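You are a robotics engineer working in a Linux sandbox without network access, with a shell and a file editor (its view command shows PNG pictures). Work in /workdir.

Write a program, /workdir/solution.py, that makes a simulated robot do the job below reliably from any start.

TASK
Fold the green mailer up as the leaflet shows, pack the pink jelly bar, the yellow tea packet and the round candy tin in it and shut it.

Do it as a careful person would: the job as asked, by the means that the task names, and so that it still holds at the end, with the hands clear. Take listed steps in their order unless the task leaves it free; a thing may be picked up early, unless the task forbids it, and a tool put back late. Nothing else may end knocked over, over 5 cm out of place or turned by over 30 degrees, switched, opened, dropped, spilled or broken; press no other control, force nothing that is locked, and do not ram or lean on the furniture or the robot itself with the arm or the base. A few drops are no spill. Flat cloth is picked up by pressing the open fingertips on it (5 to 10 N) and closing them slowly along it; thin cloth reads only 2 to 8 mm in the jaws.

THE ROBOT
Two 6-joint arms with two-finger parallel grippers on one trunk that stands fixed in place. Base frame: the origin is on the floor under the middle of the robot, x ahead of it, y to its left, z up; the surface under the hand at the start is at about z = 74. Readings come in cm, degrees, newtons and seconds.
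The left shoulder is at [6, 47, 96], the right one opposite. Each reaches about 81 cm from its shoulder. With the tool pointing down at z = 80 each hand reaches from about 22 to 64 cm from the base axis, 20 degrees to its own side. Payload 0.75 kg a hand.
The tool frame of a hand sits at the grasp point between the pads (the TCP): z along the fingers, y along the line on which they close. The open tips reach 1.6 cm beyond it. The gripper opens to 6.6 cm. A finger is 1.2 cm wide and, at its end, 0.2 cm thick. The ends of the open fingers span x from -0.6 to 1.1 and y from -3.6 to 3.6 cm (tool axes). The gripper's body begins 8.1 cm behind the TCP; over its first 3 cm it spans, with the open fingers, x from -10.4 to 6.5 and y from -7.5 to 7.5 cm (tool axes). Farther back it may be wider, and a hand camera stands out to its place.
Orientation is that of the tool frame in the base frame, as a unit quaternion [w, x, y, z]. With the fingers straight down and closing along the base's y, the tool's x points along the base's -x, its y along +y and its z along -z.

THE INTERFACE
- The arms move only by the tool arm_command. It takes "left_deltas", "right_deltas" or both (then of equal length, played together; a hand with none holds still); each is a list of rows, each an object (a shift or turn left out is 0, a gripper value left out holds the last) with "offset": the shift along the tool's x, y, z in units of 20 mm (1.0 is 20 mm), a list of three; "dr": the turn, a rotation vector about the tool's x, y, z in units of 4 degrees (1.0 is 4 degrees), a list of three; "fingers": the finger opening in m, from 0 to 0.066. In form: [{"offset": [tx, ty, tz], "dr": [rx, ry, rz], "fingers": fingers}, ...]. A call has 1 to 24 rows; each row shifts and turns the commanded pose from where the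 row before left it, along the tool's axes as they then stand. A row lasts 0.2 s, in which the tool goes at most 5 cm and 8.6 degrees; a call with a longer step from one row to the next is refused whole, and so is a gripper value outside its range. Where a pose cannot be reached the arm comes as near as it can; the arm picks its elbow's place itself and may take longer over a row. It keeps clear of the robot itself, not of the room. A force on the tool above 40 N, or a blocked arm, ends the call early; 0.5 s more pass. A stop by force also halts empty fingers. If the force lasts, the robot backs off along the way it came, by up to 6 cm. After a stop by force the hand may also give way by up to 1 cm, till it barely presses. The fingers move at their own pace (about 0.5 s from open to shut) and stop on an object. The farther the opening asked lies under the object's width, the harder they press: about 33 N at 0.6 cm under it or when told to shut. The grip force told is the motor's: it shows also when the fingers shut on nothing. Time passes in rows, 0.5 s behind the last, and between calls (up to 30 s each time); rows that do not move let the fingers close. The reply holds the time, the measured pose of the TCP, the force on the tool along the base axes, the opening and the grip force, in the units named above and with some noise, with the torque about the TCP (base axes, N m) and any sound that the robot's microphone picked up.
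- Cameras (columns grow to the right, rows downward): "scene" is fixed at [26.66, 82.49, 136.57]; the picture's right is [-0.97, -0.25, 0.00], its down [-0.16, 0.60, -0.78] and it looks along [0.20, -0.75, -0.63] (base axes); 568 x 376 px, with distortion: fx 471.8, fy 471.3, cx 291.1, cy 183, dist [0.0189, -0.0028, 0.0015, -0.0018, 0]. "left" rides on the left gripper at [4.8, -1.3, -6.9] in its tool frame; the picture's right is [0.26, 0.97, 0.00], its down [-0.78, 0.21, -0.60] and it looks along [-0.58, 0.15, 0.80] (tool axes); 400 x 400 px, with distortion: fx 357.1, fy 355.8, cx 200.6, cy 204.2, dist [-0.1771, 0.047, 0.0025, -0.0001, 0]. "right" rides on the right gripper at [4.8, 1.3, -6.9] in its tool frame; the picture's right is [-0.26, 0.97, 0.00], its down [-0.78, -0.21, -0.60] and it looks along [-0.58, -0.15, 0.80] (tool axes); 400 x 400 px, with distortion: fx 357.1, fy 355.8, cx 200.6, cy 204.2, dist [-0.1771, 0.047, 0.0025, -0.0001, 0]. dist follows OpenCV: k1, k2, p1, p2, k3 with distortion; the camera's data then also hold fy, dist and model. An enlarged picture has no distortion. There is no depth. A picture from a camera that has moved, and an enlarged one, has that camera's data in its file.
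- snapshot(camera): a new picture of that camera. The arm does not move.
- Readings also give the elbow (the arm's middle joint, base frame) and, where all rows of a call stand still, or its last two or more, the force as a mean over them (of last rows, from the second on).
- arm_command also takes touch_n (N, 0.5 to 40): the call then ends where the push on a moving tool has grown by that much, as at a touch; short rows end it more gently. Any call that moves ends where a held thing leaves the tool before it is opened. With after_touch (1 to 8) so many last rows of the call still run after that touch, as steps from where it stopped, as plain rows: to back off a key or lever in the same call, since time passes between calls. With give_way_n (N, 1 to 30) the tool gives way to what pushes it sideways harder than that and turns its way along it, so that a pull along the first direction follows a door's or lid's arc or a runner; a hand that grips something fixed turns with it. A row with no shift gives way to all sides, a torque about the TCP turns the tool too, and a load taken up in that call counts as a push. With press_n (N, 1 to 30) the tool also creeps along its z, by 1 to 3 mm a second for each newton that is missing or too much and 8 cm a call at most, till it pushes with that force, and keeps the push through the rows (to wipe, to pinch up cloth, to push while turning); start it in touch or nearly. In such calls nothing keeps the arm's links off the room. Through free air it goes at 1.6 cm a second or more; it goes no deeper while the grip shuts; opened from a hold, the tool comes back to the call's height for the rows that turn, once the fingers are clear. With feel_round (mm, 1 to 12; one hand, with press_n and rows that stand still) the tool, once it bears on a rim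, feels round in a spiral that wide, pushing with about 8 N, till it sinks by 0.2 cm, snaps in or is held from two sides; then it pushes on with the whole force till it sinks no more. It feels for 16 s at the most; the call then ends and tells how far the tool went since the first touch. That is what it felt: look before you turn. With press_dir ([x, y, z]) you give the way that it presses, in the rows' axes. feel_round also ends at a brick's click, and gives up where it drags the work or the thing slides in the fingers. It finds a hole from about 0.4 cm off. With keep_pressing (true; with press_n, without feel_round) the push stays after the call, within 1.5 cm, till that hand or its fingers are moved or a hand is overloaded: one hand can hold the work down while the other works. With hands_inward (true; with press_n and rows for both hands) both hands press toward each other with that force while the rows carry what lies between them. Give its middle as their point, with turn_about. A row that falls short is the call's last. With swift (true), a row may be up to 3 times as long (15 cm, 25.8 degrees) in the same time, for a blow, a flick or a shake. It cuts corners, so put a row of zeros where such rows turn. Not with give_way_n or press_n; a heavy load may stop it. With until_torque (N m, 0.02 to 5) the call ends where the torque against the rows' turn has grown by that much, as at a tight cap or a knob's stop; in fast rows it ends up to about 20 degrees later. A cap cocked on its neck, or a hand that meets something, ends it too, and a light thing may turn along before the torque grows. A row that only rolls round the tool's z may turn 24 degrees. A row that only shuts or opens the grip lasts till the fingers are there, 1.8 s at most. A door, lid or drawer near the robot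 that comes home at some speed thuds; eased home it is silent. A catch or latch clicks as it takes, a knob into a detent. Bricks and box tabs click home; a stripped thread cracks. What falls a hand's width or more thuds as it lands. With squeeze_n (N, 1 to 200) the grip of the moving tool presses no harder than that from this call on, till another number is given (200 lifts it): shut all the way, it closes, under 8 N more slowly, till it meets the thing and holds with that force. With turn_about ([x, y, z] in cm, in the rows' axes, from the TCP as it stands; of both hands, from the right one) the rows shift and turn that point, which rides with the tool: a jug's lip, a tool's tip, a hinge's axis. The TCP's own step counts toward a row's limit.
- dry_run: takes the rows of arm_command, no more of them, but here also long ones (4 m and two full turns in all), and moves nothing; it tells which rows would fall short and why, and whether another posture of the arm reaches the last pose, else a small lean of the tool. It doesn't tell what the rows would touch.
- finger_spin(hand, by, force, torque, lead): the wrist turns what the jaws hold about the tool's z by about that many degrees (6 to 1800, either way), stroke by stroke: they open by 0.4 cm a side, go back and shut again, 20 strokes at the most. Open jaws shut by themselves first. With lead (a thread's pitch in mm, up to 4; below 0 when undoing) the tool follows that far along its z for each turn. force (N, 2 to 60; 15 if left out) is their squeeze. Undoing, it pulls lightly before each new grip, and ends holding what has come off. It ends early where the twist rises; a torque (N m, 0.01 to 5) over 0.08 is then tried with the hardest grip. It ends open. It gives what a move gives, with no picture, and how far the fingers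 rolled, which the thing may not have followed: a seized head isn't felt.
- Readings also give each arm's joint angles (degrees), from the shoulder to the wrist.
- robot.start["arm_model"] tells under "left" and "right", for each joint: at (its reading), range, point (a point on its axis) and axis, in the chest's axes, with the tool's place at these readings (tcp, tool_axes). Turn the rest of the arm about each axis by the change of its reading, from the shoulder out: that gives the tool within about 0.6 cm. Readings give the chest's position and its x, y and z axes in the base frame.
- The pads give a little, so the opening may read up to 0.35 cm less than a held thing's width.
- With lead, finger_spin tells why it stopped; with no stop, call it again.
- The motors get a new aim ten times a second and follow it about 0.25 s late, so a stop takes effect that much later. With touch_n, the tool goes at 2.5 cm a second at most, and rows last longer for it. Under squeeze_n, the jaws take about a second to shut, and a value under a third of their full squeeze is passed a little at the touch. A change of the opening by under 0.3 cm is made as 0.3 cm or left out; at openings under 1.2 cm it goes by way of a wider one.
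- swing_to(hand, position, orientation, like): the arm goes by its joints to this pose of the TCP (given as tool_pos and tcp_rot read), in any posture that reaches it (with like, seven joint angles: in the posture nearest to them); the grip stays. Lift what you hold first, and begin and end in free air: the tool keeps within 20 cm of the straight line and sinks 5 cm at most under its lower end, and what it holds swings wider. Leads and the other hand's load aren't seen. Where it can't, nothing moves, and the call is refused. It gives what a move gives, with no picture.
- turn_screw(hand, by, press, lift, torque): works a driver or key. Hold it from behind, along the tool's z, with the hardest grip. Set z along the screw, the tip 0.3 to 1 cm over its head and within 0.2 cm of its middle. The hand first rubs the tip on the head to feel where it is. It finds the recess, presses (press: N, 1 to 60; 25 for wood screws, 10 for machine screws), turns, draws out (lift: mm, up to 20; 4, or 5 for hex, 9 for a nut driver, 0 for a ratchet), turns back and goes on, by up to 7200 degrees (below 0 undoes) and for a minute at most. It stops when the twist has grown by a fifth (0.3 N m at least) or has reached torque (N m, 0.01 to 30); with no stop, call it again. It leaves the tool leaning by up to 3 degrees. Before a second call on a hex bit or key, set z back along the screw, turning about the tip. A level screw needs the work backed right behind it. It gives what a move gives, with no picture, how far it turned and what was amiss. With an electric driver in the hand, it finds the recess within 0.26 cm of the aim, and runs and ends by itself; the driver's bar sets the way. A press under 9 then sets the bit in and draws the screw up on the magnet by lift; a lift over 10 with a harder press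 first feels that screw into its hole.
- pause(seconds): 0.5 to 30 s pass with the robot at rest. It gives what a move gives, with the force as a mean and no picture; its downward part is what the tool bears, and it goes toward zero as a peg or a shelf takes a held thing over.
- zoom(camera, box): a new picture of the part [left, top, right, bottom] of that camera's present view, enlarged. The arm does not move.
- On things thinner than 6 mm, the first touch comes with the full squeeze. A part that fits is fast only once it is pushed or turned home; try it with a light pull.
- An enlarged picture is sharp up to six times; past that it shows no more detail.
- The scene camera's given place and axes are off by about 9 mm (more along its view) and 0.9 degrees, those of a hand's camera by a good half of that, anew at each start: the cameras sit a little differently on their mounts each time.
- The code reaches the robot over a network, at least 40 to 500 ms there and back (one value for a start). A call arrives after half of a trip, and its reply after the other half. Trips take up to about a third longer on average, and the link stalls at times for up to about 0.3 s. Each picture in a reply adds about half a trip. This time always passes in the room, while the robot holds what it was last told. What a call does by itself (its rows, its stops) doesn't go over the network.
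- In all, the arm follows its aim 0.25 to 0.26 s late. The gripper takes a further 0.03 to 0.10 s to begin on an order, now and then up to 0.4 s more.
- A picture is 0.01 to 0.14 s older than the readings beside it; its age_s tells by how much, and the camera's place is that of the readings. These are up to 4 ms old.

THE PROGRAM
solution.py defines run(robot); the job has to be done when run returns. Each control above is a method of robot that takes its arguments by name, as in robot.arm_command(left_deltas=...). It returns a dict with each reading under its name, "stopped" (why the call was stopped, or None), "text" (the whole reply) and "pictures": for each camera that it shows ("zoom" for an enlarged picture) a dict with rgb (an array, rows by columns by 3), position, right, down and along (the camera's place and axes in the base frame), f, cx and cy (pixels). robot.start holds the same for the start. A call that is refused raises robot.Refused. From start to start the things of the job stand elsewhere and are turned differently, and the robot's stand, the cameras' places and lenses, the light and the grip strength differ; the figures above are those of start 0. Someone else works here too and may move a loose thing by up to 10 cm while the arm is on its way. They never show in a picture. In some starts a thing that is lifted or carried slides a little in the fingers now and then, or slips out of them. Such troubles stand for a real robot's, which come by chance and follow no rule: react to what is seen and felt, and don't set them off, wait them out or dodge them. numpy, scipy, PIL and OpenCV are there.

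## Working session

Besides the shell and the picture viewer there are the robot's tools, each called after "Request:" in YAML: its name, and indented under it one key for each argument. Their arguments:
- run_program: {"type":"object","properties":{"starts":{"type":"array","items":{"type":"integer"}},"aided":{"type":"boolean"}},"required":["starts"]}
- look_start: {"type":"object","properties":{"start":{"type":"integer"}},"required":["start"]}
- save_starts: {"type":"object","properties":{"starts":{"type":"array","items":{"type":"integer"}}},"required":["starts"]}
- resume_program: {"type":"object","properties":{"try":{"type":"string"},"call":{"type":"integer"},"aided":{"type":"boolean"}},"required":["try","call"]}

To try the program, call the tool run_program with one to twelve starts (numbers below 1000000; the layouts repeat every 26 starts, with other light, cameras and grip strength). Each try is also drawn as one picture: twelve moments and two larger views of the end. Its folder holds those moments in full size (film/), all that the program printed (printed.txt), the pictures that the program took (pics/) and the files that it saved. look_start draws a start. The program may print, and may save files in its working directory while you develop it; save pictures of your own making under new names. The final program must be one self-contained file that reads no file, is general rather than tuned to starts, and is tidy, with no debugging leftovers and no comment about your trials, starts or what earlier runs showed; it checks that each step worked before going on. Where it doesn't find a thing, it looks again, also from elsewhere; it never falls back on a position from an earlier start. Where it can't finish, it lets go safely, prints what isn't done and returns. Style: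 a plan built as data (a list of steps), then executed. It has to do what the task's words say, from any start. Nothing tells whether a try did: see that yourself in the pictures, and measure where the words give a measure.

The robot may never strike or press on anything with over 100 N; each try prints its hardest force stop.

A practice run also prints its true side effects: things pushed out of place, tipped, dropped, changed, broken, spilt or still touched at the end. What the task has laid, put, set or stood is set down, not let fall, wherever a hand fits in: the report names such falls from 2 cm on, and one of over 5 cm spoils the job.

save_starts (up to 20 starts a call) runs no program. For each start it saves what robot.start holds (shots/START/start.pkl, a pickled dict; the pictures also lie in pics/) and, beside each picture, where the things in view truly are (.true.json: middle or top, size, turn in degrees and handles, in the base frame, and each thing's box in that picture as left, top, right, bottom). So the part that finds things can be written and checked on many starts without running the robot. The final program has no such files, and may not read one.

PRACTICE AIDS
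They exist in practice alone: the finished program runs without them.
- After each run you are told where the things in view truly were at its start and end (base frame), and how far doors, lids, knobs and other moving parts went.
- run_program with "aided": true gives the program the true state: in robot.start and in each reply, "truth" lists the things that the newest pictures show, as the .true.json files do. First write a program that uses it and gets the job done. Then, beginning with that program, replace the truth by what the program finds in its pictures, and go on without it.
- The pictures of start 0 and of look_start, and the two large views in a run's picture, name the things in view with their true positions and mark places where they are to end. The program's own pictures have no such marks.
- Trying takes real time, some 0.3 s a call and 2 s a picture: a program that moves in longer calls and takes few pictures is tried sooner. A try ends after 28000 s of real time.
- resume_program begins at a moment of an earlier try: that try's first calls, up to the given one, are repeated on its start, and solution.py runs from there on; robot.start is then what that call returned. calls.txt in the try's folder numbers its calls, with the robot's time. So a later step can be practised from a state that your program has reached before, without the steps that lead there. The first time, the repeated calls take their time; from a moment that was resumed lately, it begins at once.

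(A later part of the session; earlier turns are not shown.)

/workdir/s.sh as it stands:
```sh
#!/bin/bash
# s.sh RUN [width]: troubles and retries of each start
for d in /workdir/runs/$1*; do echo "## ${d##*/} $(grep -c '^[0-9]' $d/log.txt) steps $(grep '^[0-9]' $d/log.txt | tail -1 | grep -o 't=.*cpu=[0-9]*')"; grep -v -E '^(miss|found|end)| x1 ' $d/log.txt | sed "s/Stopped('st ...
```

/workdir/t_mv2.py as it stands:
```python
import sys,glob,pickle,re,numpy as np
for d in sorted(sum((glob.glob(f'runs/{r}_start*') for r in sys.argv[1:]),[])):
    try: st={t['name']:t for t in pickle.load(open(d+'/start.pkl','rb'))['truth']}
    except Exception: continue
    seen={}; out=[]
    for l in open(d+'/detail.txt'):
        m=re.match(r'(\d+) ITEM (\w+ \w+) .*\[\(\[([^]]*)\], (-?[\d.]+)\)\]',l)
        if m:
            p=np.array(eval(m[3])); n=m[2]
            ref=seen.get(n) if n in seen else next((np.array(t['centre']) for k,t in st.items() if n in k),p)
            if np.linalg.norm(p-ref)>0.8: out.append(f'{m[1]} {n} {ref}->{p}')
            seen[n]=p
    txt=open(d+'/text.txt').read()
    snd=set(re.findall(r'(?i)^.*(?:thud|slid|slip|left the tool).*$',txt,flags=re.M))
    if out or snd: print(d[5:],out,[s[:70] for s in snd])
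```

Request:
run_program:
  starts: [90,91,95,100,101,102,103,106,109,92]
  aided: true

```text
start 90: the program ran to its end; ended at 1160 s after 498 calls; force stops 0; side effects: none; picture: runs/076_start90/film.png
truly, at the start (base frame, cm): green mailer middle [32.1, 24.5, 74.1], turned -94.0 degrees; pink jelly bar middle [38.0, -12.9, 75.8], turned -115.0 degrees; green mailer inside top [32.5, 24.5, 74.3], turned -94.0 degrees; yellow tea packet middle [44.9, -16.0, 75.8], turned -115.0 degrees; round candy tin middle [30.4, -9.4, 75.8], turned -115.0 degrees; preserves board middle [37.5, -12.6, 74.4], turned -115.0 degrees; green mailer right inner wall middle [30.7, 6.9, 74.1], turned to -0.0 degrees (shut 90.0, open 0.0); green mailer back wall middle [40.1, 23.9, 74.1], turned to -0.0 degrees (shut 90.0, open 0.0); green mailer front wall middle [24.1, 25.1, 74.1], turned to -0.0 degrees (shut 90.0, open 0.0); green mailer left outer wall middle [32.9, 35.7, 74.1], turned to -0.0 degrees (shut 90.0, open 0.0); green mailer right wall top middle [31.0, 10.0, 74.1], turned to -0.0 degrees (shut 90.0, open 0.0); green mailer left back ear middle [40.7, 34.1, 74.1], turned to 0.0 degrees (shut 90.0, open 0.0); green mailer left front ear middle [25.0, 35.3, 74.1], turned to -0.0 degrees (shut 90.0, open 0.0); green mailer right outer wall middle [31.2, 13.3, 74.1], turned to -0.0 degrees (shut 90.0, open 0.0); green mailer left wall top middle [33.2, 38.9, 74.1], turned to -0.0 degrees (shut 90.0, open 0.0); green mailer right back ear middle [39.2, 13.7, 74.1], turned to 0.0 degrees (shut 90.0, open 0.0)
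truly, at the end (base frame, cm): green mailer middle [38.6, 7.9, 74.1], turned -65.0 degrees; napkin middle [36.1, 72.0, 75.6], its own corners [[27.4, 76.1, 74.5], [38.9, 80.6, 74.6], [41.9, 65.7, 77.3], [34.6, 62.8, 74.4]], 37% lying open; preserves board middle [37.5, -12.6, 74.4], turned -115.0 degrees; green mailer right front ear middle [39.3, -0.6, 76.9], turned to 89.4 degrees (shut 90.0, open 0.0); green mailer right wall top middle [41.9, 0.6, 80.0], turned to 80.3 degrees (shut 90.0, open 0.0); green mailer right outer wall middle [42.1, 0.3, 77.1], turned to 89.6 degrees (shut 90.0, open 0.0); green mailer right inner wall middle [41.8, 1.0, 77.2], turned to 98.9 degrees (shut 90.0, open 0.0); green mailer right lid wing middle [41.6, 1.5, 77.6], turned to 93.2 degrees (shut 90.0, open 0.0); green mailer left wall top middle [35.2, 15.2, 80.0], turned to 79.4 degrees (shut 90.0, open 0.0); green mailer left outer wall middle [35.0, 15.5, 77.1], turned to 89.6 degrees (shut 90.0, open 0.0); green mailer front wall middle [33.8, 5.7, 77.0], turned to 89.2 degrees (shut 90.0, open 0.0); green mailer tuck flap middle [34.1, 5.8, 76.9], turned to 88.1 degrees (shut 90.0, open 0.0); green mailer left inner wall middle [35.3, 14.8, 77.3], turned to 99.8 degrees (shut 90.0, open 0.0); green mailer left lid wing middle [35.7, 14.3, 77.6], turned to 93.4 degrees (shut 90.0, open 0.0); green mailer lid middle [38.6, 7.9, 79.7], turned to 91.5 degrees (shut 90.0, open 0.0)
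truly, parts that move: green mailer right inner wall turns from 90 (shut) to 0 (open) degrees: -0 at the start, -0 to 110.5 on the way, 98.9 at the end; green mailer back wall turns from 90 (shut) to 0 (open) degrees: -0 at the start, -0 to 152.7 on the way, 91.2 at the end; green mailer front wall turns from 90 (shut) to 0 (open) degrees: -0 at the start, -0 to 139.7 on the way, 89.2 at the end; green mailer left outer wall turns from 90 (shut) to 0 (open) degrees: -0 at the start, -0.5 to 90.4 on the way, 89.6 at the end; green mailer right wall top turns from 90 (shut) to 0 (open) degrees: -0 at the start, -0.6 to 99 on the way, 80.3 at the end; green mailer left back ear turns from 90 (shut) to 0 (open) degrees: 0 at the start, -27.9 to 168.5 on the way, 89.5 at the end; green mailer left front ear turns from 90 (shut) to 0 (open) degrees: -0 at the start, -8.3 to 170.5 on the way, 89.4 at the end; green mailer right outer wall turns from 90 (shut) to 0 (open) degrees: -0 at the start, -0.2 to 90.5 on the way, 89.6 at the end

start 91: the program ran to its end; ended at 1001 s after 499 calls; force stops 0; side effects: none; picture: runs/076_start91/film.png
truly, at the start (base frame, cm): green mailer middle [33.6, 23.9, 74.1], turned -129.0 degrees; pink jelly bar middle [37.5, -11.3, 75.8], turned -63.0 degrees; green mailer inside top [33.9, 23.6, 74.3], turned -129.0 degrees; yellow tea packet middle [44.3, -7.9, 75.8], turned -63.0 degrees; round candy tin middle [30.0, -15.0, 75.8], turned -63.0 degrees; preserves board middle [36.9, -11.5, 74.4], turned -63.0 degrees; green mailer right lid wing middle [40.1, 6.6, 74.1], turned to 0.0 degrees (shut 90.0, open 0.0); green mailer right outer wall middle [26.5, 15.1, 74.1], turned to -0.0 degrees (shut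 90.0, open 0.0); green mailer right back ear middle [33.3, 10.9, 74.1], turned to 0.0 degrees (shut 90.0, open 0.0); green mailer right wall top middle [24.5, 12.6, 74.1], turned to -0.0 degrees (shut 90.0, open 0.0); green mailer back wall middle [39.9, 18.8, 74.1], turned to -0.0 degrees (shut 90.0, open 0.0); green mailer right inner wall middle [22.5, 10.2, 74.1], turned to -0.0 degrees (shut 90.0, open 0.0); green mailer front wall middle [27.4, 28.9, 74.1], turned to -0.0 degrees (shut 90.0, open 0.0); green mailer lid middle [46.0, 13.8, 74.1], turned to -0.0 degrees (shut 90.0, open 0.0); green mailer tuck flap middle [51.8, 9.1, 74.1], turned to -0.0 degrees (shut 90.0, open 0.0); green mailer left back ear middle [46.2, 26.8, 74.1], turned to 0.0 degrees (shut 90.0, open 0.0)
truly, at the end (base frame, cm): preserves board middle [36.9, -11.5, 74.4], turned -63.0 degrees; napkin middle [36.1, 77.0, 75.6], its own corners [[27.4, 81.1, 74.5], [38.9, 85.6, 74.6], [41.9, 70.7, 77.3], [34.6, 67.8, 74.4]], 37% lying open; green mailer left wall top middle [35.0, 19.7, 80.0], turned to 79.5 degrees (shut 90.0, open 0.0); green mailer left outer wall middle [34.9, 20.0, 77.1], turned to 89.6 degrees (shut 90.0, open 0.0); green mailer left inner wall middle [35.2, 19.4, 77.3], turned to 99.6 degrees (shut 90.0, open 0.0); green mailer left lid wing middle [35.5, 19.0, 77.6], turned to 91.7 degrees (shut 90.0, open 0.0); green mailer right wall top middle [41.8, 5.2, 80.0], turned to 81.1 degrees (shut 90.0, open 0.0); green mailer right outer wall middle [41.9, 4.9, 77.1], turned to 89.6 degrees (shut 90.0, open 0.0); green mailer right inner wall middle [41.6, 5.5, 77.2], turned to 98.1 degrees (shut 90.0, open 0.0)
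truly, parts that move: green mailer right lid wing turns from 90 (shut) to 0 (open) degrees: 0 at the start, -8.6 to 172 on the way, 92.6 at the end; green mailer right outer wall turns from 90 (shut) to 0 (open) degrees: -0 at the start, -0.6 to 90.4 on the way, 89.6 at the end; green mailer right back ear turns from 90 (shut) to 0 (open) degrees: 0 at the start, -47.6 to 169.8 on the way, 89.5 at the end; green mailer right wall top turns from 90 (shut) to 0 (open) degrees: -0 at the start, -0.7 to 99 on the way, 81.1 at the end; green mailer back wall turns from 90 (shut) to 0 (open) degrees: -0 at the start, -0 to 152.4 on the way, 91.3 at the end; green mailer right inner wall turns from 90 (shut) to 0 (open) degrees: -0 at the start, -0 to 111.2 on the way, 98.1 at the end; green mailer front wall turns from 90 (shut) to 0 (open) degrees: -0 at the start, -0 to 136.7 on the way, 89.2 at the end; green mailer lid turns from 90 (shut) to 0 (open) degrees: -0 at the start, -34.7 to 91.4 on the way, 91.4 at the end

start 95: the program ran to its end; ended at 1132 s after 549 calls; force stops 0; side effects: none; picture: runs/076_start95/film.png
truly, at the start (base frame, cm): green mailer middle [32.2, 21.2, 74.1], turned -63.0 degrees; pink jelly bar middle [40.0, -9.1, 75.8], turned -85.0 degrees; green mailer inside top [32.6, 21.4, 74.3], turned -63.0 degrees; yellow tea packet middle [47.6, -8.5, 75.8], turned -85.0 degrees; round candy tin middle [31.6, -9.8, 75.8], turned -85.0 degrees; preserves board middle [39.4, -9.2, 74.4], turned -85.0 degrees; green mailer right inner wall middle [40.2, 5.5, 74.1], turned to -0.0 degrees (shut 90.0, open 0.0); green mailer right wall top middle [38.8, 8.3, 74.1], turned to -0.0 degrees (shut 90.0, open 0.0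); green mailer right front ear middle [29.8, 8.5, 74.1], turned to -0.0 degrees (shut 90.0, open 0.0); green mailer right outer wall middle [37.3, 11.1, 74.1], turned to -0.0 degrees (shut 90.0, open 0.0); green mailer front wall middle [25.1, 17.6, 74.1], turned to -0.0 degrees (shut 90.0, open 0.0); green mailer back wall middle [39.4, 24.8, 74.1], turned to -0.0 degrees (shut 90.0, open 0.0); green mailer right back ear middle [43.9, 15.6, 74.1], turned to 0.0 degrees (shut 90.0, open 0.0); green mailer left front ear middle [20.5, 26.7, 74.1], turned to -0.0 degrees (shut 90.0, open 0.0); green mailer left outer wall middle [27.1, 31.2, 74.1], turned to -0.0 degrees (shut 90.0, open 0.0); green mailer left back ear middle [34.6, 33.9, 74.1], turned to 0.0 degrees (shut 90.0, open 0.0)
truly, at the end (base frame, cm): preserves board middle [39.3, -9.2, 74.4], turned -85.0 degrees; green mailer left wall top middle [34.1, 18.6, 80.0], turned to 79.4 degrees (shut 90.0, open 0.0); green mailer left outer wall middle [34.0, 18.9, 77.1], turned to 89.6 degrees (shut 90.0, open 0.0); green mailer left inner wall middle [34.3, 18.2, 77.3], turned to 99.8 degrees (shut 90.0, open 0.0); green mailer left lid wing middle [34.6, 17.8, 77.6], turned to 92.6 degrees (shut 90.0, open 0.0); green mailer right front ear middle [38.3, 2.8, 76.9], turned to 89.4 degrees (shut 90.0, open 0.0); green mailer right wall top middle [41.0, 4.1, 80.0], turned to 81.8 degrees (shut 90.0, open 0.0); green mailer right outer wall middle [41.1, 3.8, 77.1], turned to 89.6 degrees (shut 90.0, open 0.0); green mailer right inner wall middle [40.8, 4.4, 77.2], turned to 97.4 degrees (shut 90.0, open 0.0); green mailer right lid wing middle [40.7, 4.9, 77.6], turned to 92.5 degrees (shut 90.0, open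 0.0)
truly, parts that move: green mailer right inner wall turns from 90 (shut) to 0 (open) degrees: -0 at the start, -0 to 110.8 on the way, 97.4 at the end; green mailer right wall top turns from 90 (shut) to 0 (open) degrees: -0 at the start, -0.6 to 98.3 on the way, 81.8 at the end; green mailer right front ear turns from 90 (shut) to 0 (open) degrees: -0 at the start, -3.1 to 167.3 on the way, 89.4 at the end; green mailer right outer wall turns from 90 (shut) to 0 (open) degrees: -0 at the start, -0.5 to 90.5 on the way, 89.6 at the end; green mailer front wall turns from 90 (shut) to 0 (open) degrees: -0 at the start, -0 to 136.8 on the way, 89.2 at the end; green mailer back wall turns from 90 (shut) to 0 (open) degrees: -0 at the start, -0 to 156.3 on the way, 91.3 at the end; green mailer right back ear turns from 90 (shut) to 0 (open) degrees: 0 at the start, -56.7 to 168 on the way, 89.5 at the end; green mailer left front ear turns from 90 (shut) to 0 (open) degrees: -0 at the start, -3.1 to 168.8 on the way, 89.5 at the end

start 100: the program ran to its end; ended at 1011 s after 481 calls; force stops 0; side effects: none; picture: runs/076_start100/film.png
truly, at the start (base frame, cm): green mailer middle [29.1, 9.3, 74.1], turned -123.0 degrees; pink jelly bar middle [36.6, -19.5, 75.8], turned -90.0 degrees; green mailer inside top [29.4, 9.1, 74.3], turned -123.0 degrees; yellow tea packet middle [44.2, -19.5, 75.8], turned -90.0 degrees; round candy tin middle [28.2, -19.5, 75.8], turned -90.0 degrees; preserves board middle [36.0, -19.5, 74.4], turned -90.0 degrees; green mailer back wall middle [35.9, 4.9, 74.1], turned to -0.0 degrees (shut 90.0, open 0.0); green mailer right lid wing middle [37.6, -7.2, 74.1], turned to 0.0 degrees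 (shut 90.0, open 0.0); green mailer left back ear middle [41.3, 13.7, 74.1], turned to 0.0 degrees (shut 90.0, open 0.0); green mailer left outer wall middle [35.2, 18.8, 74.1], turned to -0.0 degrees (shut 90.0, open 0.0); green mailer lid middle [42.6, 0.7, 74.1], turned to -0.0 degrees (shut 90.0, open 0.0); green mailer right back ear middle [30.3, -3.6, 74.1], turned to 0.0 degrees (shut 90.0, open 0.0); green mailer front wall middle [22.4, 13.6, 74.1], turned to -0.0 degrees (shut 90.0, open 0.0); green mailer left lid wing middle [47.6, 8.5, 74.1], turned to 0.0 degrees (shut 90.0, open 0.0); green mailer left wall top middle [36.9, 21.5, 74.1], turned to -0.0 degrees (shut 90.0, open 0.0); green mailer right outer wall middle [23.1, -0.2, 74.1], turned to -0.0 degrees (shut 90.0, open 0.0)
truly, at the end (base frame, cm): green mailer middle [37.9, 4.3, 74.1], turned -61.0 degrees; napkin middle [36.1, 67.0, 75.6], its own corners [[27.4, 71.1, 74.5], [38.9, 75.6, 74.6], [41.9, 60.7, 77.3], [34.6, 57.8, 74.4]], 37% lying open; preserves board middle [36.0, -19.5, 74.4], turned -90.0 degrees; green mailer right front ear middle [39.2, -4.1, 76.9], turned to 89.4 degrees (shut 90.0, open 0.0); green mailer right wall top middle [41.8, -2.7, 80.0], turned to 80.4 degrees (shut 90.0, open 0.0); green mailer right outer wall middle [42.0, -3.0, 77.1], turned to 89.6 degrees (shut 90.0, open 0.0); green mailer right inner wall middle [41.6, -2.3, 77.2], turned to 98.8 degrees (shut 90.0, open 0.0); green mailer right lid wing middle [41.4, -1.8, 77.6], turned to 92.2 degrees (shut 90.0, open 0.0); green mailer front wall middle [33.3, 1.8, 77.0], turned to 89.2 degrees (shut 90.0, open 0.0); green mailer lid middle [37.9, 4.3, 79.7], turned to 91.4 degrees (shut 90.0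, open 0.0)
truly, parts that move: green mailer back wall turns from 90 (shut) to 0 (open) degrees: -0 at the start, -0 to 155.4 on the way, 91.3 at the end; green mailer right lid wing turns from 90 (shut) to 0 (open) degrees: 0 at the start, -2.7 to 172 on the way, 92.2 at the end; green mailer left back ear turns from 90 (shut) to 0 (open) degrees: 0 at the start, -25.1 to 168.6 on the way, 89.5 at the end; green mailer left outer wall turns from 90 (shut) to 0 (open) degrees: -0 at the start, -0 to 90.4 on the way, 89.6 at the end; green mailer lid turns from 90 (shut) to 0 (open) degrees: -0 at the start, -34.5 to 91.4 on the way, 91.4 at the end; green mailer right back ear turns from 90 (shut) to 0 (open) degrees: 0 at the start, -51.7 to 165.2 on the way, 89.5 at the end; green mailer front wall turns from 90 (shut) to 0 (open) degrees: -0 at the start, -0 to 134.3 on the way, 89.2 at the end; green mailer left lid wing turns from 90 (shut) to 0 (open) degrees: 0 at the start, 0 to 172 on the way, 91.4 at the end

start 101: the program ran to its end; ended at 992 s after 466 calls; force stops 0; side effects: none; picture: runs/076_start101/film.png
truly, at the start (base frame, cm): green mailer middle [33.1, 18.1, 74.1], turned -107.0 degrees; pink jelly bar middle [36.6, -12.6, 75.8], turned -66.0 degrees; green mailer inside top [33.5, 18.0, 74.3], turned -107.0 degrees; yellow tea packet middle [43.6, -9.4, 75.8], turned -66.0 degrees; round candy tin middle [29.0, -16.0, 75.8], turned -66.0 degrees; green mailer right outer wall middle [29.9, 7.4, 74.1], turned to -0.0 degrees (shut 90.0, open 0.0); green mailer back wall middle [40.9, 15.8, 74.1], turned to -0.0 degrees (shut 90.0, open 0.0); green mailer right back ear middle [37.7, 6.0, 74.1], turned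 to 0.0 degrees (shut 90.0, open 0.0); green mailer right wall top middle [28.9, 4.3, 74.1], turned to -0.0 degrees (shut 90.0, open 0.0); green mailer front wall middle [25.5, 20.5, 74.1], turned to -0.0 degrees (shut 90.0, open 0.0); green mailer right front ear middle [22.6, 10.6, 74.1], turned to -0.0 degrees (shut 90.0, open 0.0); green mailer right inner wall middle [28.0, 1.2, 74.1], turned to -0.0 degrees (shut 90.0, open 0.0); green mailer right lid wing middle [45.7, 4.6, 74.1], turned to 0.0 degrees (shut 90.0, open 0.0); green mailer lid middle [48.4, 13.5, 74.1], turned to -0.0 degrees (shut 90.0, open 0.0); green mailer left outer wall middle [36.4, 28.9, 74.1], turned to -0.0 degrees (shut 90.0, open 0.0); green mailer left back ear middle [43.7, 25.6, 74.1], turned to 0.0 degrees (shut 90.0, open 0.0)
truly, at the end (base frame, cm): preserves board middle [36.1, -12.8, 74.4], turned -66.0 degrees; green mailer left wall top middle [34.4, 18.1, 80.0], turned to 79.7 degrees (shut 90.0, open 0.0); green mailer left outer wall middle [34.3, 18.4, 77.1], turned to 89.6 degrees (shut 90.0, open 0.0); green mailer left inner wall middle [34.6, 17.7, 77.3], turned to 99.5 degrees (shut 90.0, open 0.0); green mailer left lid wing middle [34.9, 17.3, 77.6], turned to 92.8 degrees (shut 90.0, open 0.0); green mailer right wall top middle [41.3, 3.6, 80.0], turned to 79.5 degrees (shut 90.0, open 0.0); green mailer right outer wall middle [41.4, 3.3, 77.1], turned to 89.6 degrees (shut 90.0, open 0.0); green mailer right inner wall middle [41.1, 3.9, 77.3], turned to 99.7 degrees (shut 90.0, open 0.0)
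truly, parts that move: green mailer right outer wall turns from 90 (shut) to 0 (open) degrees: -0 at the start, -0.6 to 90.5 on the way, 89.6 at the end; green mailer back wall turns from 90 (shut) to 0 (open) degrees: -0 at the start, -2.9 to 155.7 on the way, 91.3 at the end; green mailer right back ear turns from 90 (shut) to 0 (open) degrees: 0 at the start, -53.3 to 166.7 on the way, 89.5 at the end; green mailer right wall top turns from 90 (shut) to 0 (open) degrees: -0 at the start, -0.5 to 99 on the way, 79.5 at the end; green mailer front wall turns from 90 (shut) to 0 (open) degrees: -0 at the start, -0 to 137.2 on the way, 89.1 at the end; green mailer right front ear turns from 90 (shut) to 0 (open) degrees: -0 at the start, -3.6 to 167.3 on the way, 89.4 at the end; green mailer right inner wall turns from 90 (shut) to 0 (open) degrees: -0 at the start, -0 to 111.5 on the way, 99.7 at the end; green mailer right lid wing turns from 90 (shut) to 0 (open) degrees: 0 at the start, -6.6 to 172 on the way, 92.3 at the end

start 102: the program ran to its end; ended at 1099 s after 520 calls; force stops 1, the hardest at 40 N; side effects: none; picture: runs/076_start102/film.png
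truly, at the start (base frame, cm): green mailer middle [43.2, 17.4, 74.1], turned -80.0 degrees; pink jelly bar middle [46.6, -9.5, 75.8], turned -90.0 degrees; green mailer inside top [43.6, 17.5, 74.3], turned -80.0 degrees; yellow tea packet middle [54.2, -9.5, 75.8], turned -90.0 degrees; round candy tin middle [38.2, -9.5, 75.8], turned -90.0 degrees; green mailer front wall middle [35.3, 16.0, 74.1], turned to -0.0 degrees (shut 90.0, open 0.0); green mailer left front ear middle [33.6, 26.1, 74.1], turned to -0.0 degrees (shut 90.0, open 0.0); green mailer left outer wall middle [41.2, 28.5, 74.1], turned to -0.0 degrees (shut 90.0, open 0.0); green mailer right front ear middle [37.3, 5.9, 74.1], turned to -0.0 degrees (shut 90.0, open 0.0); preserves board middle [46.0, -9.5, 74.4], turned -90.0 degrees; green mailer back wall middle [51.2, 18.9, 74.1], turned to -0.0 degrees (shut 90.0, open 0.0); green mailer right outer wall middle [45.3, 6.4, 74.1], turned to -0.0 degrees (shut 90.0, open 0.0); green mailer left wall top middle [40.6, 31.7, 74.1], turned to -0.0 degrees (shut 90.0, open 0.0); green mailer left back ear middle [49.1, 28.9, 74.1], turned to 0.0 degrees (shut 90.0, open 0.0); green mailer right inner wall middle [46.4, 0.1, 74.1], turned to -0.0 degrees (shut 90.0, open 0.0); green mailer left inner wall middle [40.0, 34.8, 74.1], turned to -0.0 degrees (shut 90.0, open 0.0)
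truly, at the end (base frame, cm): green mailer middle [38.0, 11.2, 74.1], turned -65.0 degrees; preserves board middle [46.0, -9.5, 74.4], turned -90.0 degrees; green mailer left wall top middle [34.6, 18.5, 80.0], turned to 81.3 degrees (shut 90.0, open 0.0); napkin middle [46.1, 77.0, 75.6], its own corners [[37.4, 81.1, 74.5], [48.9, 85.6, 74.6], [51.9, 70.7, 77.3], [44.6, 67.8, 74.4]], 37% lying open; green mailer left outer wall middle [34.4, 18.8, 77.1], turned to 89.6 degrees (shut 90.0, open 0.0); green mailer left inner wall middle [34.7, 18.2, 77.2], turned to 97.9 degrees (shut 90.0, open 0.0); green mailer left lid wing middle [35.0, 17.8, 77.6], turned to 90.8 degrees (shut 90.0, open 0.0); green mailer right front ear middle [38.7, 2.7, 76.9], turned to 89.5 degrees (shut 90.0, open 0.0); green mailer right wall top middle [41.4, 4.0, 80.0], turned to 79.4 degrees (shut 90.0, open 0.0); green mailer right outer wall middle [41.5, 3.7, 77.1], turned to 89.6 degrees (shut 90.0, open 0.0); green mailer right inner wall middle [41.2, 4.3, 77.3], turned to 99.8 degrees (shut 90.0, open 0.0); green mailer right lid wing middle [41.1, 4.8, 77.6], turned to 91.6 degrees (shut 90.0, open 0.0)
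truly, parts that move: green mailer front wall turns from 90 (shut) to 0 (open) degrees: -0 at the start, -0 to 137.9 on the way, 89.1 at the end; green mailer left front ear turns from 90 (shut) to 0 (open) degrees: -0 at the start, -5 to 170.7 on the way, 89.4 at the end; green mailer left outer wall turns from 90 (shut) to 0 (open) degrees: -0 at the start, -0 to 90.4 on the way, 89.6 at the end; green mailer right front ear turns from 90 (shut) to 0 (open) degrees: -0 at the start, -5 to 168 on the way, 89.5 at the end; green mailer back wall turns from 90 (shut) to 0 (open) degrees: -0 at the start, -0 to 155.4 on the way, 91.3 at the end; green mailer right outer wall turns from 90 (shut) to 0 (open) degrees: -0 at the start, -0.5 to 90.4 on the way, 89.6 at the end; green mailer left wall top turns from 90 (shut) to 0 (open) degrees: -0 at the start, -0 to 99.3 on the way, 81.3 at the end; green mailer left back ear turns from 90 (shut) to 0 (open) degrees: 0 at the start, -26.9 to 167.2 on the way, 89.5 at the end

start 103: the program ran to its end; ended at 1151 s after 519 calls; force stops 0; side effects: none; picture: runs/076_start103/film.png
truly, at the start (base frame, cm): green mailer middle [42.3, 19.7, 74.1], turned -95.0 degrees; pink jelly bar middle [52.1, -11.4, 75.8], turned -74.0 degrees; green mailer inside top [42.7, 19.6, 74.3], turned -95.0 degrees; yellow tea packet middle [59.4, -9.4, 75.8], turned -74.0 degrees; round candy tin middle [44.0, -13.7, 75.8], turned -74.0 degrees; green mailer front wall middle [34.3, 20.4, 74.1], turned to -0.0 degrees (shut 90.0, open 0.0); green mailer back wall middle [50.4, 18.9, 74.1], turned to -0.0 degrees (shut 90.0, open 0.0); green mailer left outer wall middle [43.4, 30.9, 74.1], turned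 to -0.0 degrees (shut 90.0, open 0.0); green mailer left front ear middle [35.4, 30.6, 74.1], turned to -0.0 degrees (shut 90.0, open 0.0); green mailer right outer wall middle [41.3, 8.4, 74.1], turned to -0.0 degrees (shut 90.0, open 0.0); green mailer right front ear middle [33.5, 10.2, 74.1], turned to -0.0 degrees (shut 90.0, open 0.0); green mailer left wall top middle [43.7, 34.1, 74.1], turned to -0.0 degrees (shut 90.0, open 0.0); green mailer left back ear middle [51.2, 29.1, 74.1], turned to 0.0 degrees (shut 90.0, open 0.0); green mailer right back ear middle [49.2, 8.7, 74.1], turned to 0.0 degrees (shut 90.0, open 0.0); green mailer right wall top middle [41.0, 5.2, 74.1], turned to -0.0 degrees (shut 90.0, open 0.0); green mailer left inner wall middle [44.0, 37.2, 74.1], turned to -0.0 degrees (shut 90.0, open 0.0)
truly, at the end (base frame, cm): green mailer middle [38.7, 6.8, 74.1], turned -61.0 degrees; green mailer right wall top middle [42.6, -0.2, 80.0], turned to 80.6 degrees (shut 90.0, open 0.0); preserves board middle [51.5, -11.6, 74.4], turned -74.0 degrees; green mailer right outer wall middle [42.7, -0.5, 77.1], turned to 89.6 degrees (shut 90.0, open 0.0); napkin middle [51.1, 72.0, 75.6], its own corners [[42.4, 76.1, 74.5], [53.9, 80.6, 74.6], [56.9, 65.7, 77.3], [49.6, 62.8, 74.4]], 37% lying open; green mailer right inner wall middle [42.4, 0.1, 77.2], turned to 98.6 degrees (shut 90.0, open 0.0); green mailer front wall middle [34.2, 4.3, 77.0], turned to 89.1 degrees (shut 90.0, open 0.0); green mailer tuck flap middle [34.4, 4.4, 76.9], turned to 88.2 degrees (shut 90.0, open 0.0); green mailer left wall top middle [34.9, 13.8, 80.0], turned to 80.0 degrees (shut 90.0, open 0.0); green mailer lid middle [38.7, 6.8, 79.7], turned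 to 91.4 degrees (shut 90.0, open 0.0); green mailer left outer wall middle [34.7, 14.1, 77.1], turned to 89.6 degrees (shut 90.0, open 0.0); green mailer left inner wall middle [35.0, 13.5, 77.2], turned to 99.2 degrees (shut 90.0, open 0.0); green mailer left lid wing middle [35.4, 13.1, 77.6], turned to 92.1 degrees (shut 90.0, open 0.0)
truly, parts that move: green mailer front wall turns from 90 (shut) to 0 (open) degrees: -0 at the start, -0 to 137.7 on the way, 89.1 at the end; green mailer back wall turns from 90 (shut) to 0 (open) degrees: -0 at the start, -0 to 155.7 on the way, 91.3 at the end; green mailer left outer wall turns from 90 (shut) to 0 (open) degrees: -0 at the start, -0 to 90.4 on the way, 89.6 at the end; green mailer left front ear turns from 90 (shut) to 0 (open) degrees: -0 at the start, -4.8 to 168.4 on the way, 89.4 at the end; green mailer right outer wall turns from 90 (shut) to 0 (open) degrees: -0 at the start, -0.4 to 90.4 on the way, 89.6 at the end; green mailer right front ear turns from 90 (shut) to 0 (open) degrees: -0 at the start, -4.8 to 168.3 on the way, 89.4 at the end; green mailer left wall top turns from 90 (shut) to 0 (open) degrees: -0 at the start, -0.2 to 99.3 on the way, 80 at the end; green mailer left back ear turns from 90 (shut) to 0 (open) degrees: 0 at the start, -40.9 to 166.5 on the way, 89.5 at the end

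start 106: the program ran to its end; ended at 1023 s after 480 calls; force stops 0; side effects: none; picture: runs/076_start106/film.png
truly, at the start (base frame, cm): green mailer middle [36.0, 22.9, 74.1], turned -85.0 degrees; pink jelly bar middle [39.7, -14.1, 75.8], turned -79.0 degrees; green mailer inside top [36.4, 23.0, 74.3], turned -85.0 degrees; yellow tea packet middle [47.1, -12.7, 75.8], turned -79.0 degrees; round candy tin middle [31.4, -15.7, 75.8], turned -79.0 degrees; preserves board middle [39.1, -14.2, 74.4], turned -79.0 degrees; green mailer right inner wall middle [37.5, 5.4, 74.1], turned to -0.0 degrees (shut 90.0, open 0.0); green mailer right front ear middle [29.0, 12.1, 74.1], turned to -0.0 degrees (shut 90.0, open 0.0); green mailer right outer wall middle [37.0, 11.7, 74.1], turned to -0.0 degrees (shut 90.0, open 0.0); green mailer front wall middle [28.0, 22.3, 74.1], turned to -0.0 degrees (shut 90.0, open 0.0); green mailer right wall top middle [37.2, 8.5, 74.1], turned to -0.0 degrees (shut 90.0, open 0.0); green mailer right back ear middle [44.7, 13.4, 74.1], turned to 0.0 degrees (shut 90.0, open 0.0); green mailer back wall middle [44.1, 23.6, 74.1], turned to -0.0 degrees (shut 90.0, open 0.0); green mailer left front ear middle [27.3, 32.5, 74.1], turned to -0.0 degrees (shut 90.0, open 0.0); green mailer left outer wall middle [35.1, 34.2, 74.1], turned to -0.0 degrees (shut 90.0, open 0.0); green mailer right lid wing middle [52.7, 15.0, 74.1], turned to 0.0 degrees (shut 90.0, open 0.0)
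truly, at the end (base frame, cm): green mailer middle [38.0, 9.1, 74.1], turned -66.0 degrees; preserves board middle [39.1, -14.2, 74.4], turned -79.0 degrees; napkin middle [41.1, 72.0, 75.6], its own corners [[32.4, 76.1, 74.5], [43.9, 80.6, 74.6], [46.9, 65.7, 77.3], [39.6, 62.8, 74.4]], 37% lying open; green mailer left wall top middle [34.7, 16.4, 80.0], turned to 80.8 degrees (shut 90.0, open 0.0); green mailer right wall top middle [41.3, 1.8, 80.0], turned to 81.0 degrees (shut 90.0, open 0.0); green mailer left outer wall middle [34.6, 16.7, 77.1], turned to 89.6 degrees (shut 90.0, open 0.0); green mailer right outer wall middle [41.5, 1.5, 77.1], turned to 89.6 degrees (shut 90.0, open 0.0); green mailer left inner wall middle [34.8, 16.0, 77.2], turned to 98.4 degrees (shut 90.0, open 0.0); green mailer right inner wall middle [41.2, 2.1, 77.2], turned to 98.2 degrees (shut 90.0, open 0.0); green mailer left lid wing middle [35.2, 15.6, 77.6], turned to 92.5 degrees (shut 90.0, open 0.0); green mailer front wall middle [33.3, 6.9, 77.0], turned to 89.3 degrees (shut 90.0, open 0.0)
truly, parts that move: green mailer right inner wall turns from 90 (shut) to 0 (open) degrees: -0 at the start, -0 to 109.4 on the way, 98.2 at the end; green mailer right front ear turns from 90 (shut) to 0 (open) degrees: -0 at the start, -7.4 to 168.1 on the way, 89.4 at the end; green mailer right outer wall turns from 90 (shut) to 0 (open) degrees: -0 at the start, -0.5 to 90.4 on the way, 89.6 at the end; green mailer front wall turns from 90 (shut) to 0 (open) degrees: -0 at the start, -0 to 139.2 on the way, 89.3 at the end; green mailer right wall top turns from 90 (shut) to 0 (open) degrees: -0 at the start, -0.5 to 99 on the way, 81 at the end; green mailer right back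 ear turns from 90 (shut) to 0 (open) degrees: 0 at the start, -53.9 to 169.7 on the way, 89.5 at the end; green mailer back wall turns from 90 (shut) to 0 (open) degrees: -0 at the start, -0 to 155.4 on the way, 91.2 at the end; green mailer left front ear turns from 90 (shut) to 0 (open) degrees: -0 at the start, -7.4 to 169.9 on the way, 89.4 at the end

start 109: the program ran to its end; ended at 1029 s after 440 calls; force stops 0; side effects: none; picture: runs/076_start109/film.png
truly, at the start (base frame, cm): green mailer middle [33.8, 18.4, 74.1], turned -59.0 degrees; pink jelly bar middle [33.9, -19.0, 75.8], turned -167.0 degrees; green mailer inside top [34.1, 18.6, 74.3], turned -59.0 degrees; yellow tea packet middle [35.6, -26.4, 75.8], turned -167.0 degrees; round candy tin middle [32.1, -10.8, 75.8], turned -167.0 degrees; preserves board middle [33.8, -18.4, 74.4], turned -167.0 degrees; green mailer front wall middle [26.9, 14.3, 74.1], turned to -0.0 degrees (shut 90.0, open 0.0); green mailer right front ear middle [32.3, 5.6, 74.1], turned to -0.0 degrees (shut 90.0, open 0.0); green mailer right outer wall middle [39.6, 8.8, 74.1], turned to -0.0 degrees (shut 90.0, open 0.0); green mailer back wall middle [40.7, 22.6, 74.1], turned to -0.0 degrees (shut 90.0, open 0.0); green mailer left front ear middle [21.7, 23.1, 74.1], turned to -0.0 degrees (shut 90.0, open 0.0); green mailer left outer wall middle [28.0, 28.0, 74.1], turned to -0.0 degrees (shut 90.0, open 0.0); green mailer right wall top middle [41.3, 6.0, 74.1], turned to -0.0 degrees (shut 90.0, open 0.0); green mailer right back ear middle [45.9, 13.7, 74.1], turned to 0.0 degrees (shut 90.0, open 0.0); green mailer left wall top middle [26.3, 30.8, 74.1], turned to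 -0.0 degrees (shut 90.0, open 0.0); green mailer left back ear middle [35.3, 31.3, 74.1], turned to 0.0 degrees (shut 90.0, open 0.0)
truly, at the end (base frame, cm): green mailer middle [41.3, 7.8, 74.1], turned -54.0 degrees; preserves board middle [33.8, -18.4, 74.4], turned -167.0 degrees; napkin middle [36.1, 72.0, 75.6], its own corners [[27.4, 76.1, 74.5], [38.9, 80.6, 74.6], [41.9, 65.7, 77.3], [34.6, 62.8, 74.4]], 37% lying open; green mailer right front ear middle [43.7, -0.4, 76.9], turned to 89.5 degrees (shut 90.0, open 0.0); green mailer right wall top middle [46.1, 1.4, 80.0], turned to 79.6 degrees (shut 90.0, open 0.0); green mailer front wall middle [37.1, 4.7, 77.0], turned to 89.1 degrees (shut 90.0, open 0.0); green mailer right outer wall middle [46.3, 1.1, 77.1], turned to 89.6 degrees (shut 90.0, open 0.0); green mailer tuck flap middle [37.4, 4.9, 76.9], turned to 88.2 degrees (shut 90.0, open 0.0); green mailer right inner wall middle [45.9, 1.7, 77.3], turned to 99.6 degrees (shut 90.0, open 0.0); green mailer right lid wing middle [45.6, 2.1, 77.6], turned to 92.6 degrees (shut 90.0, open 0.0); green mailer left wall top middle [36.6, 14.3, 80.0], turned to 79.1 degrees (shut 90.0, open 0.0); green mailer left outer wall middle [36.4, 14.5, 77.1], turned to 89.6 degrees (shut 90.0, open 0.0); green mailer left inner wall middle [36.8, 14.0, 77.3], turned to 100.0 degrees (shut 90.0, open 0.0); green mailer lid middle [41.4, 7.8, 79.7], turned to 91.3 degrees (shut 90.0, open 0.0)
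truly, parts that move: green mailer front wall turns from 90 (shut) to 0 (open) degrees: -0 at the start, -0 to 136.6 on the way, 89.1 at the end; green mailer right front ear turns from 90 (shut) to 0 (open) degrees: -0 at the start, -2.9 to 170.6 on the way, 89.5 at the end; green mailer right outer wall turns from 90 (shut) to 0 (open) degrees: -0 at the start, -0.2 to 90.4 on the way, 89.6 at the end; green mailer back wall turns from 90 (shut) to 0 (open) degrees: -0 at the start, -0 to 154.9 on the way, 91.3 at the end; green mailer left front ear turns from 90 (shut) to 0 (open) degrees: -0 at the start, -2.9 to 168.7 on the way, 89.5 at the end; green mailer left outer wall turns from 90 (shut) to 0 (open) degrees: -0 at the start, -0 to 90.4 on the way, 89.6 at the end; green mailer right wall top turns from 90 (shut) to 0 (open) degrees: -0 at the start, -0.7 to 99.3 on the way, 79.6 at the end; green mailer right back ear turns from 90 (shut) to 0 (open) degrees: 0 at the start, -56.1 to 167.8 on the way, 89.5 at the end

start 92: the program ran to its end; ended at 850 s after 424 calls; force stops 0; side effects: none; picture: runs/076_start92/film.png
truly, at the start (base frame, cm): green mailer middle [36.7, 11.2, 74.1], turned -81.0 degrees; pink jelly bar middle [44.5, -26.6, 75.8], turned 71.0 degrees; green mailer inside top [37.1, 11.3, 74.3], turned -81.0 degrees; yellow tea packet middle [37.4, -24.0, 75.8], turned 71.0 degrees; round candy tin middle [52.5, -29.4, 75.8], turned 71.0 degrees; green mailer front wall middle [28.7, 9.9, 74.1], turned to -0.0 degrees (shut 90.0, open 0.0); green mailer right front ear middle [30.5, -0.1, 74.1], turned to -0.0 degrees (shut 90.0, open 0.0); green mailer right outer wall middle [38.5, 0.1, 74.1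], turned to -0.0 degrees (shut 90.0, open 0.0); green mailer back wall middle [44.6, 12.5, 74.1], turned to -0.0 degrees (shut 90.0, open 0.0); green mailer left front ear middle [27.2, 20.1, 74.1], turned to -0.0 degrees (shut 90.0, open 0.0); green mailer left outer wall middle [34.8, 22.3, 74.1], turned to -0.0 degrees (shut 90.0, open 0.0); green mailer right wall top middle [39.0, -3.1, 74.1], turned to -0.0 degrees (shut 90.0, open 0.0); green mailer right back ear middle [46.1, 2.4, 74.1], turned to 0.0 degrees (shut 90.0, open 0.0); green mailer left back ear middle [42.8, 22.6, 74.1], turned to 0.0 degrees (shut 90.0, open 0.0); green mailer left wall top middle [34.3, 25.5, 74.1], turned to -0.0 degrees (shut 90.0, open 0.0); green mailer right inner wall middle [39.5, -6.2, 74.1], turned to -0.0 degrees (shut 90.0, open 0.0)
truly, at the end (base frame, cm): preserves board middle [45.1, -26.8, 74.4], turned 71.0 degrees; green mailer right wall top middle [44.7, -2.1, 80.0], turned to 80.4 degrees (shut 90.0, open 0.0); green mailer front wall middle [35.8, 1.6, 77.0], turned to 89.1 degrees (shut 90.0, open 0.0); green mailer right outer wall middle [44.8, -2.4, 77.1], turned to 89.6 degrees (shut 90.0, open 0.0); green mailer right inner wall middle [44.4, -1.8, 77.2], turned to 98.8 degrees (shut 90.0, open 0.0); green mailer tuck flap middle [36.1, 1.7, 76.9], turned to 88.2 degrees (shut 90.0, open 0.0); green mailer right lid wing middle [44.2, -1.3, 77.6], turned to 92.2 degrees (shut 90.0, open 0.0); green mailer lid middle [40.1, 4.5, 79.7], turned to 91.4 degrees (shut 90.0, open 0.0)
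truly, parts that move: green mailer front wall turns from 90 (shut) to 0 (open) degrees: -0 at the start, -0 to 134.5 on the way, 89.1 at the end; green mailer right front ear turns from 90 (shut) to 0 (open) degrees: -0 at the start, -0.9 to 170.3 on the way, 89.4 at the end; green mailer right outer wall turns from 90 (shut) to 0 (open) degrees: -0 at the start, -0.4 to 90.4 on the way, 89.6 at the end; green mailer back wall turns from 90 (shut) to 0 (open) degrees: -0 at the start, -0 to 154.7 on the way, 91.3 at the end; green mailer left front ear turns from 90 (shut) to 0 (open) degrees: -0 at the start, -0.9 to 170 on the way, 89.4 at the end; green mailer left outer wall turns from 90 (shut) to 0 (open) degrees: -0 at the start, -0 to 90.4 on the way, 89.6 at the end; green mailer right wall top turns from 90 (shut) to 0 (open) degrees: -0 at the start, -0.8 to 99.2 on the way, 80.4 at the end; green mailer right back ear turns from 90 (shut) to 0 (open) degrees: 0 at the start, -50.1 to 165.8 on the way, 89.5 at the end
```

```bash
cd /workdir && ./s.sh 076 2>&1 | cut -c1-220; python t_mv2.py 076 2>&1 | tail -15 | cut -c1-200
```

```text
## 076_start100 21 steps t=999 cpu=87
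 ! 355 tea packet is not in hand) [pack, carry_in, check_held]
13 [347] pack tea packet x2 [44 -1 4] 
## 076_start101 21 steps t=980 cpu=90
## 076_start102 21 steps t=1087 cpu=108
 ! 97 front panel stands at 2 degrees) []
1 [53] start front walls fold x2 [39 20 0] f=25
## 076_start103 21 steps t=1138 cpu=106
 ! 85 front panel stands at 1 degrees) []
 ! 111 front panel stands at 1 degrees) []
1 [54] start front walls fold x3 [44 18 -4] f=26
 ! 307 right outer panel stands at 63 degrees) []
8 [280] roll right side wall in x2 [38 9 1] ro=90 rt=81 ri=98
## 076_start106 21 steps t=1010 cpu=92
 ! 87 front panel stands at 15 degrees) []
1 [55] start front walls fold x2 [37 18 11] f=32
## 076_start109 21 steps t=1015 cpu=87
## 076_start90 21 steps t=1146 cpu=100
 ! 86 front panel stands at 13 degrees) []
1 [54] start front walls fold x2 [34 20 18] f=33
 ! 285 right outer panel stands at 61 degrees) []
8 [259] roll right side wall in x2 [32 12 0] ro=90 rt=81 ri=98
## 076_start91 21 steps t=989 cpu=95
 ! 97 front panel stands at 16 degrees) []
1 [54] start front walls fold x2 [34 20 15] f=16
## 076_start92 21 steps t=839 cpu=79
## 076_start95 21 steps t=1120 cpu=112
 ! 431 candy tin is not in hand) [pack, carry_in, check_held]
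14 [420] pack candy tin x2 [41 9 47] 
076_start100 ['362 tea packet [ 44.2 -19.5  75.8]->[ 37.5 -18.8  75.8]'] []
076_start101 [] ["--- 234 arm_command {'right_deltas': 8} stopped in row 8 (right hand):", 'stopped in row 8 (right hand): the held thing left the tool; the comma']
076_start102 [] ['stopped in row 8 (right hand): the held thing left the tool; the comma', "--- 274 arm_command {'right_deltas': 8} stopped in row 8 (right hand):"]
076_start106 ['358 tea packet [ 47.1 -12.7  75.8]->[ 44.4 -14.   75.8]'] ["--- 259 arm_command {'right_deltas': 8} stopped in row 8 (right hand):", 'stopped in row 8 (right hand): the held thing left 
076_start91 [] ['stopped in row 8 (right hand): the held thing left the tool; the comma', "--- 267 arm_command {'right_deltas': 8} stopped in row 8 (right hand):"]
076_start95 ['439 candy tin [31.6 -9.8 75.8]->[34.1 -6.8 75.8]'] ['stopped in row 11 (right hand): the held thing left the tool; the comm', 'stopped in row 8 (right hand): the held thing left the tool
```

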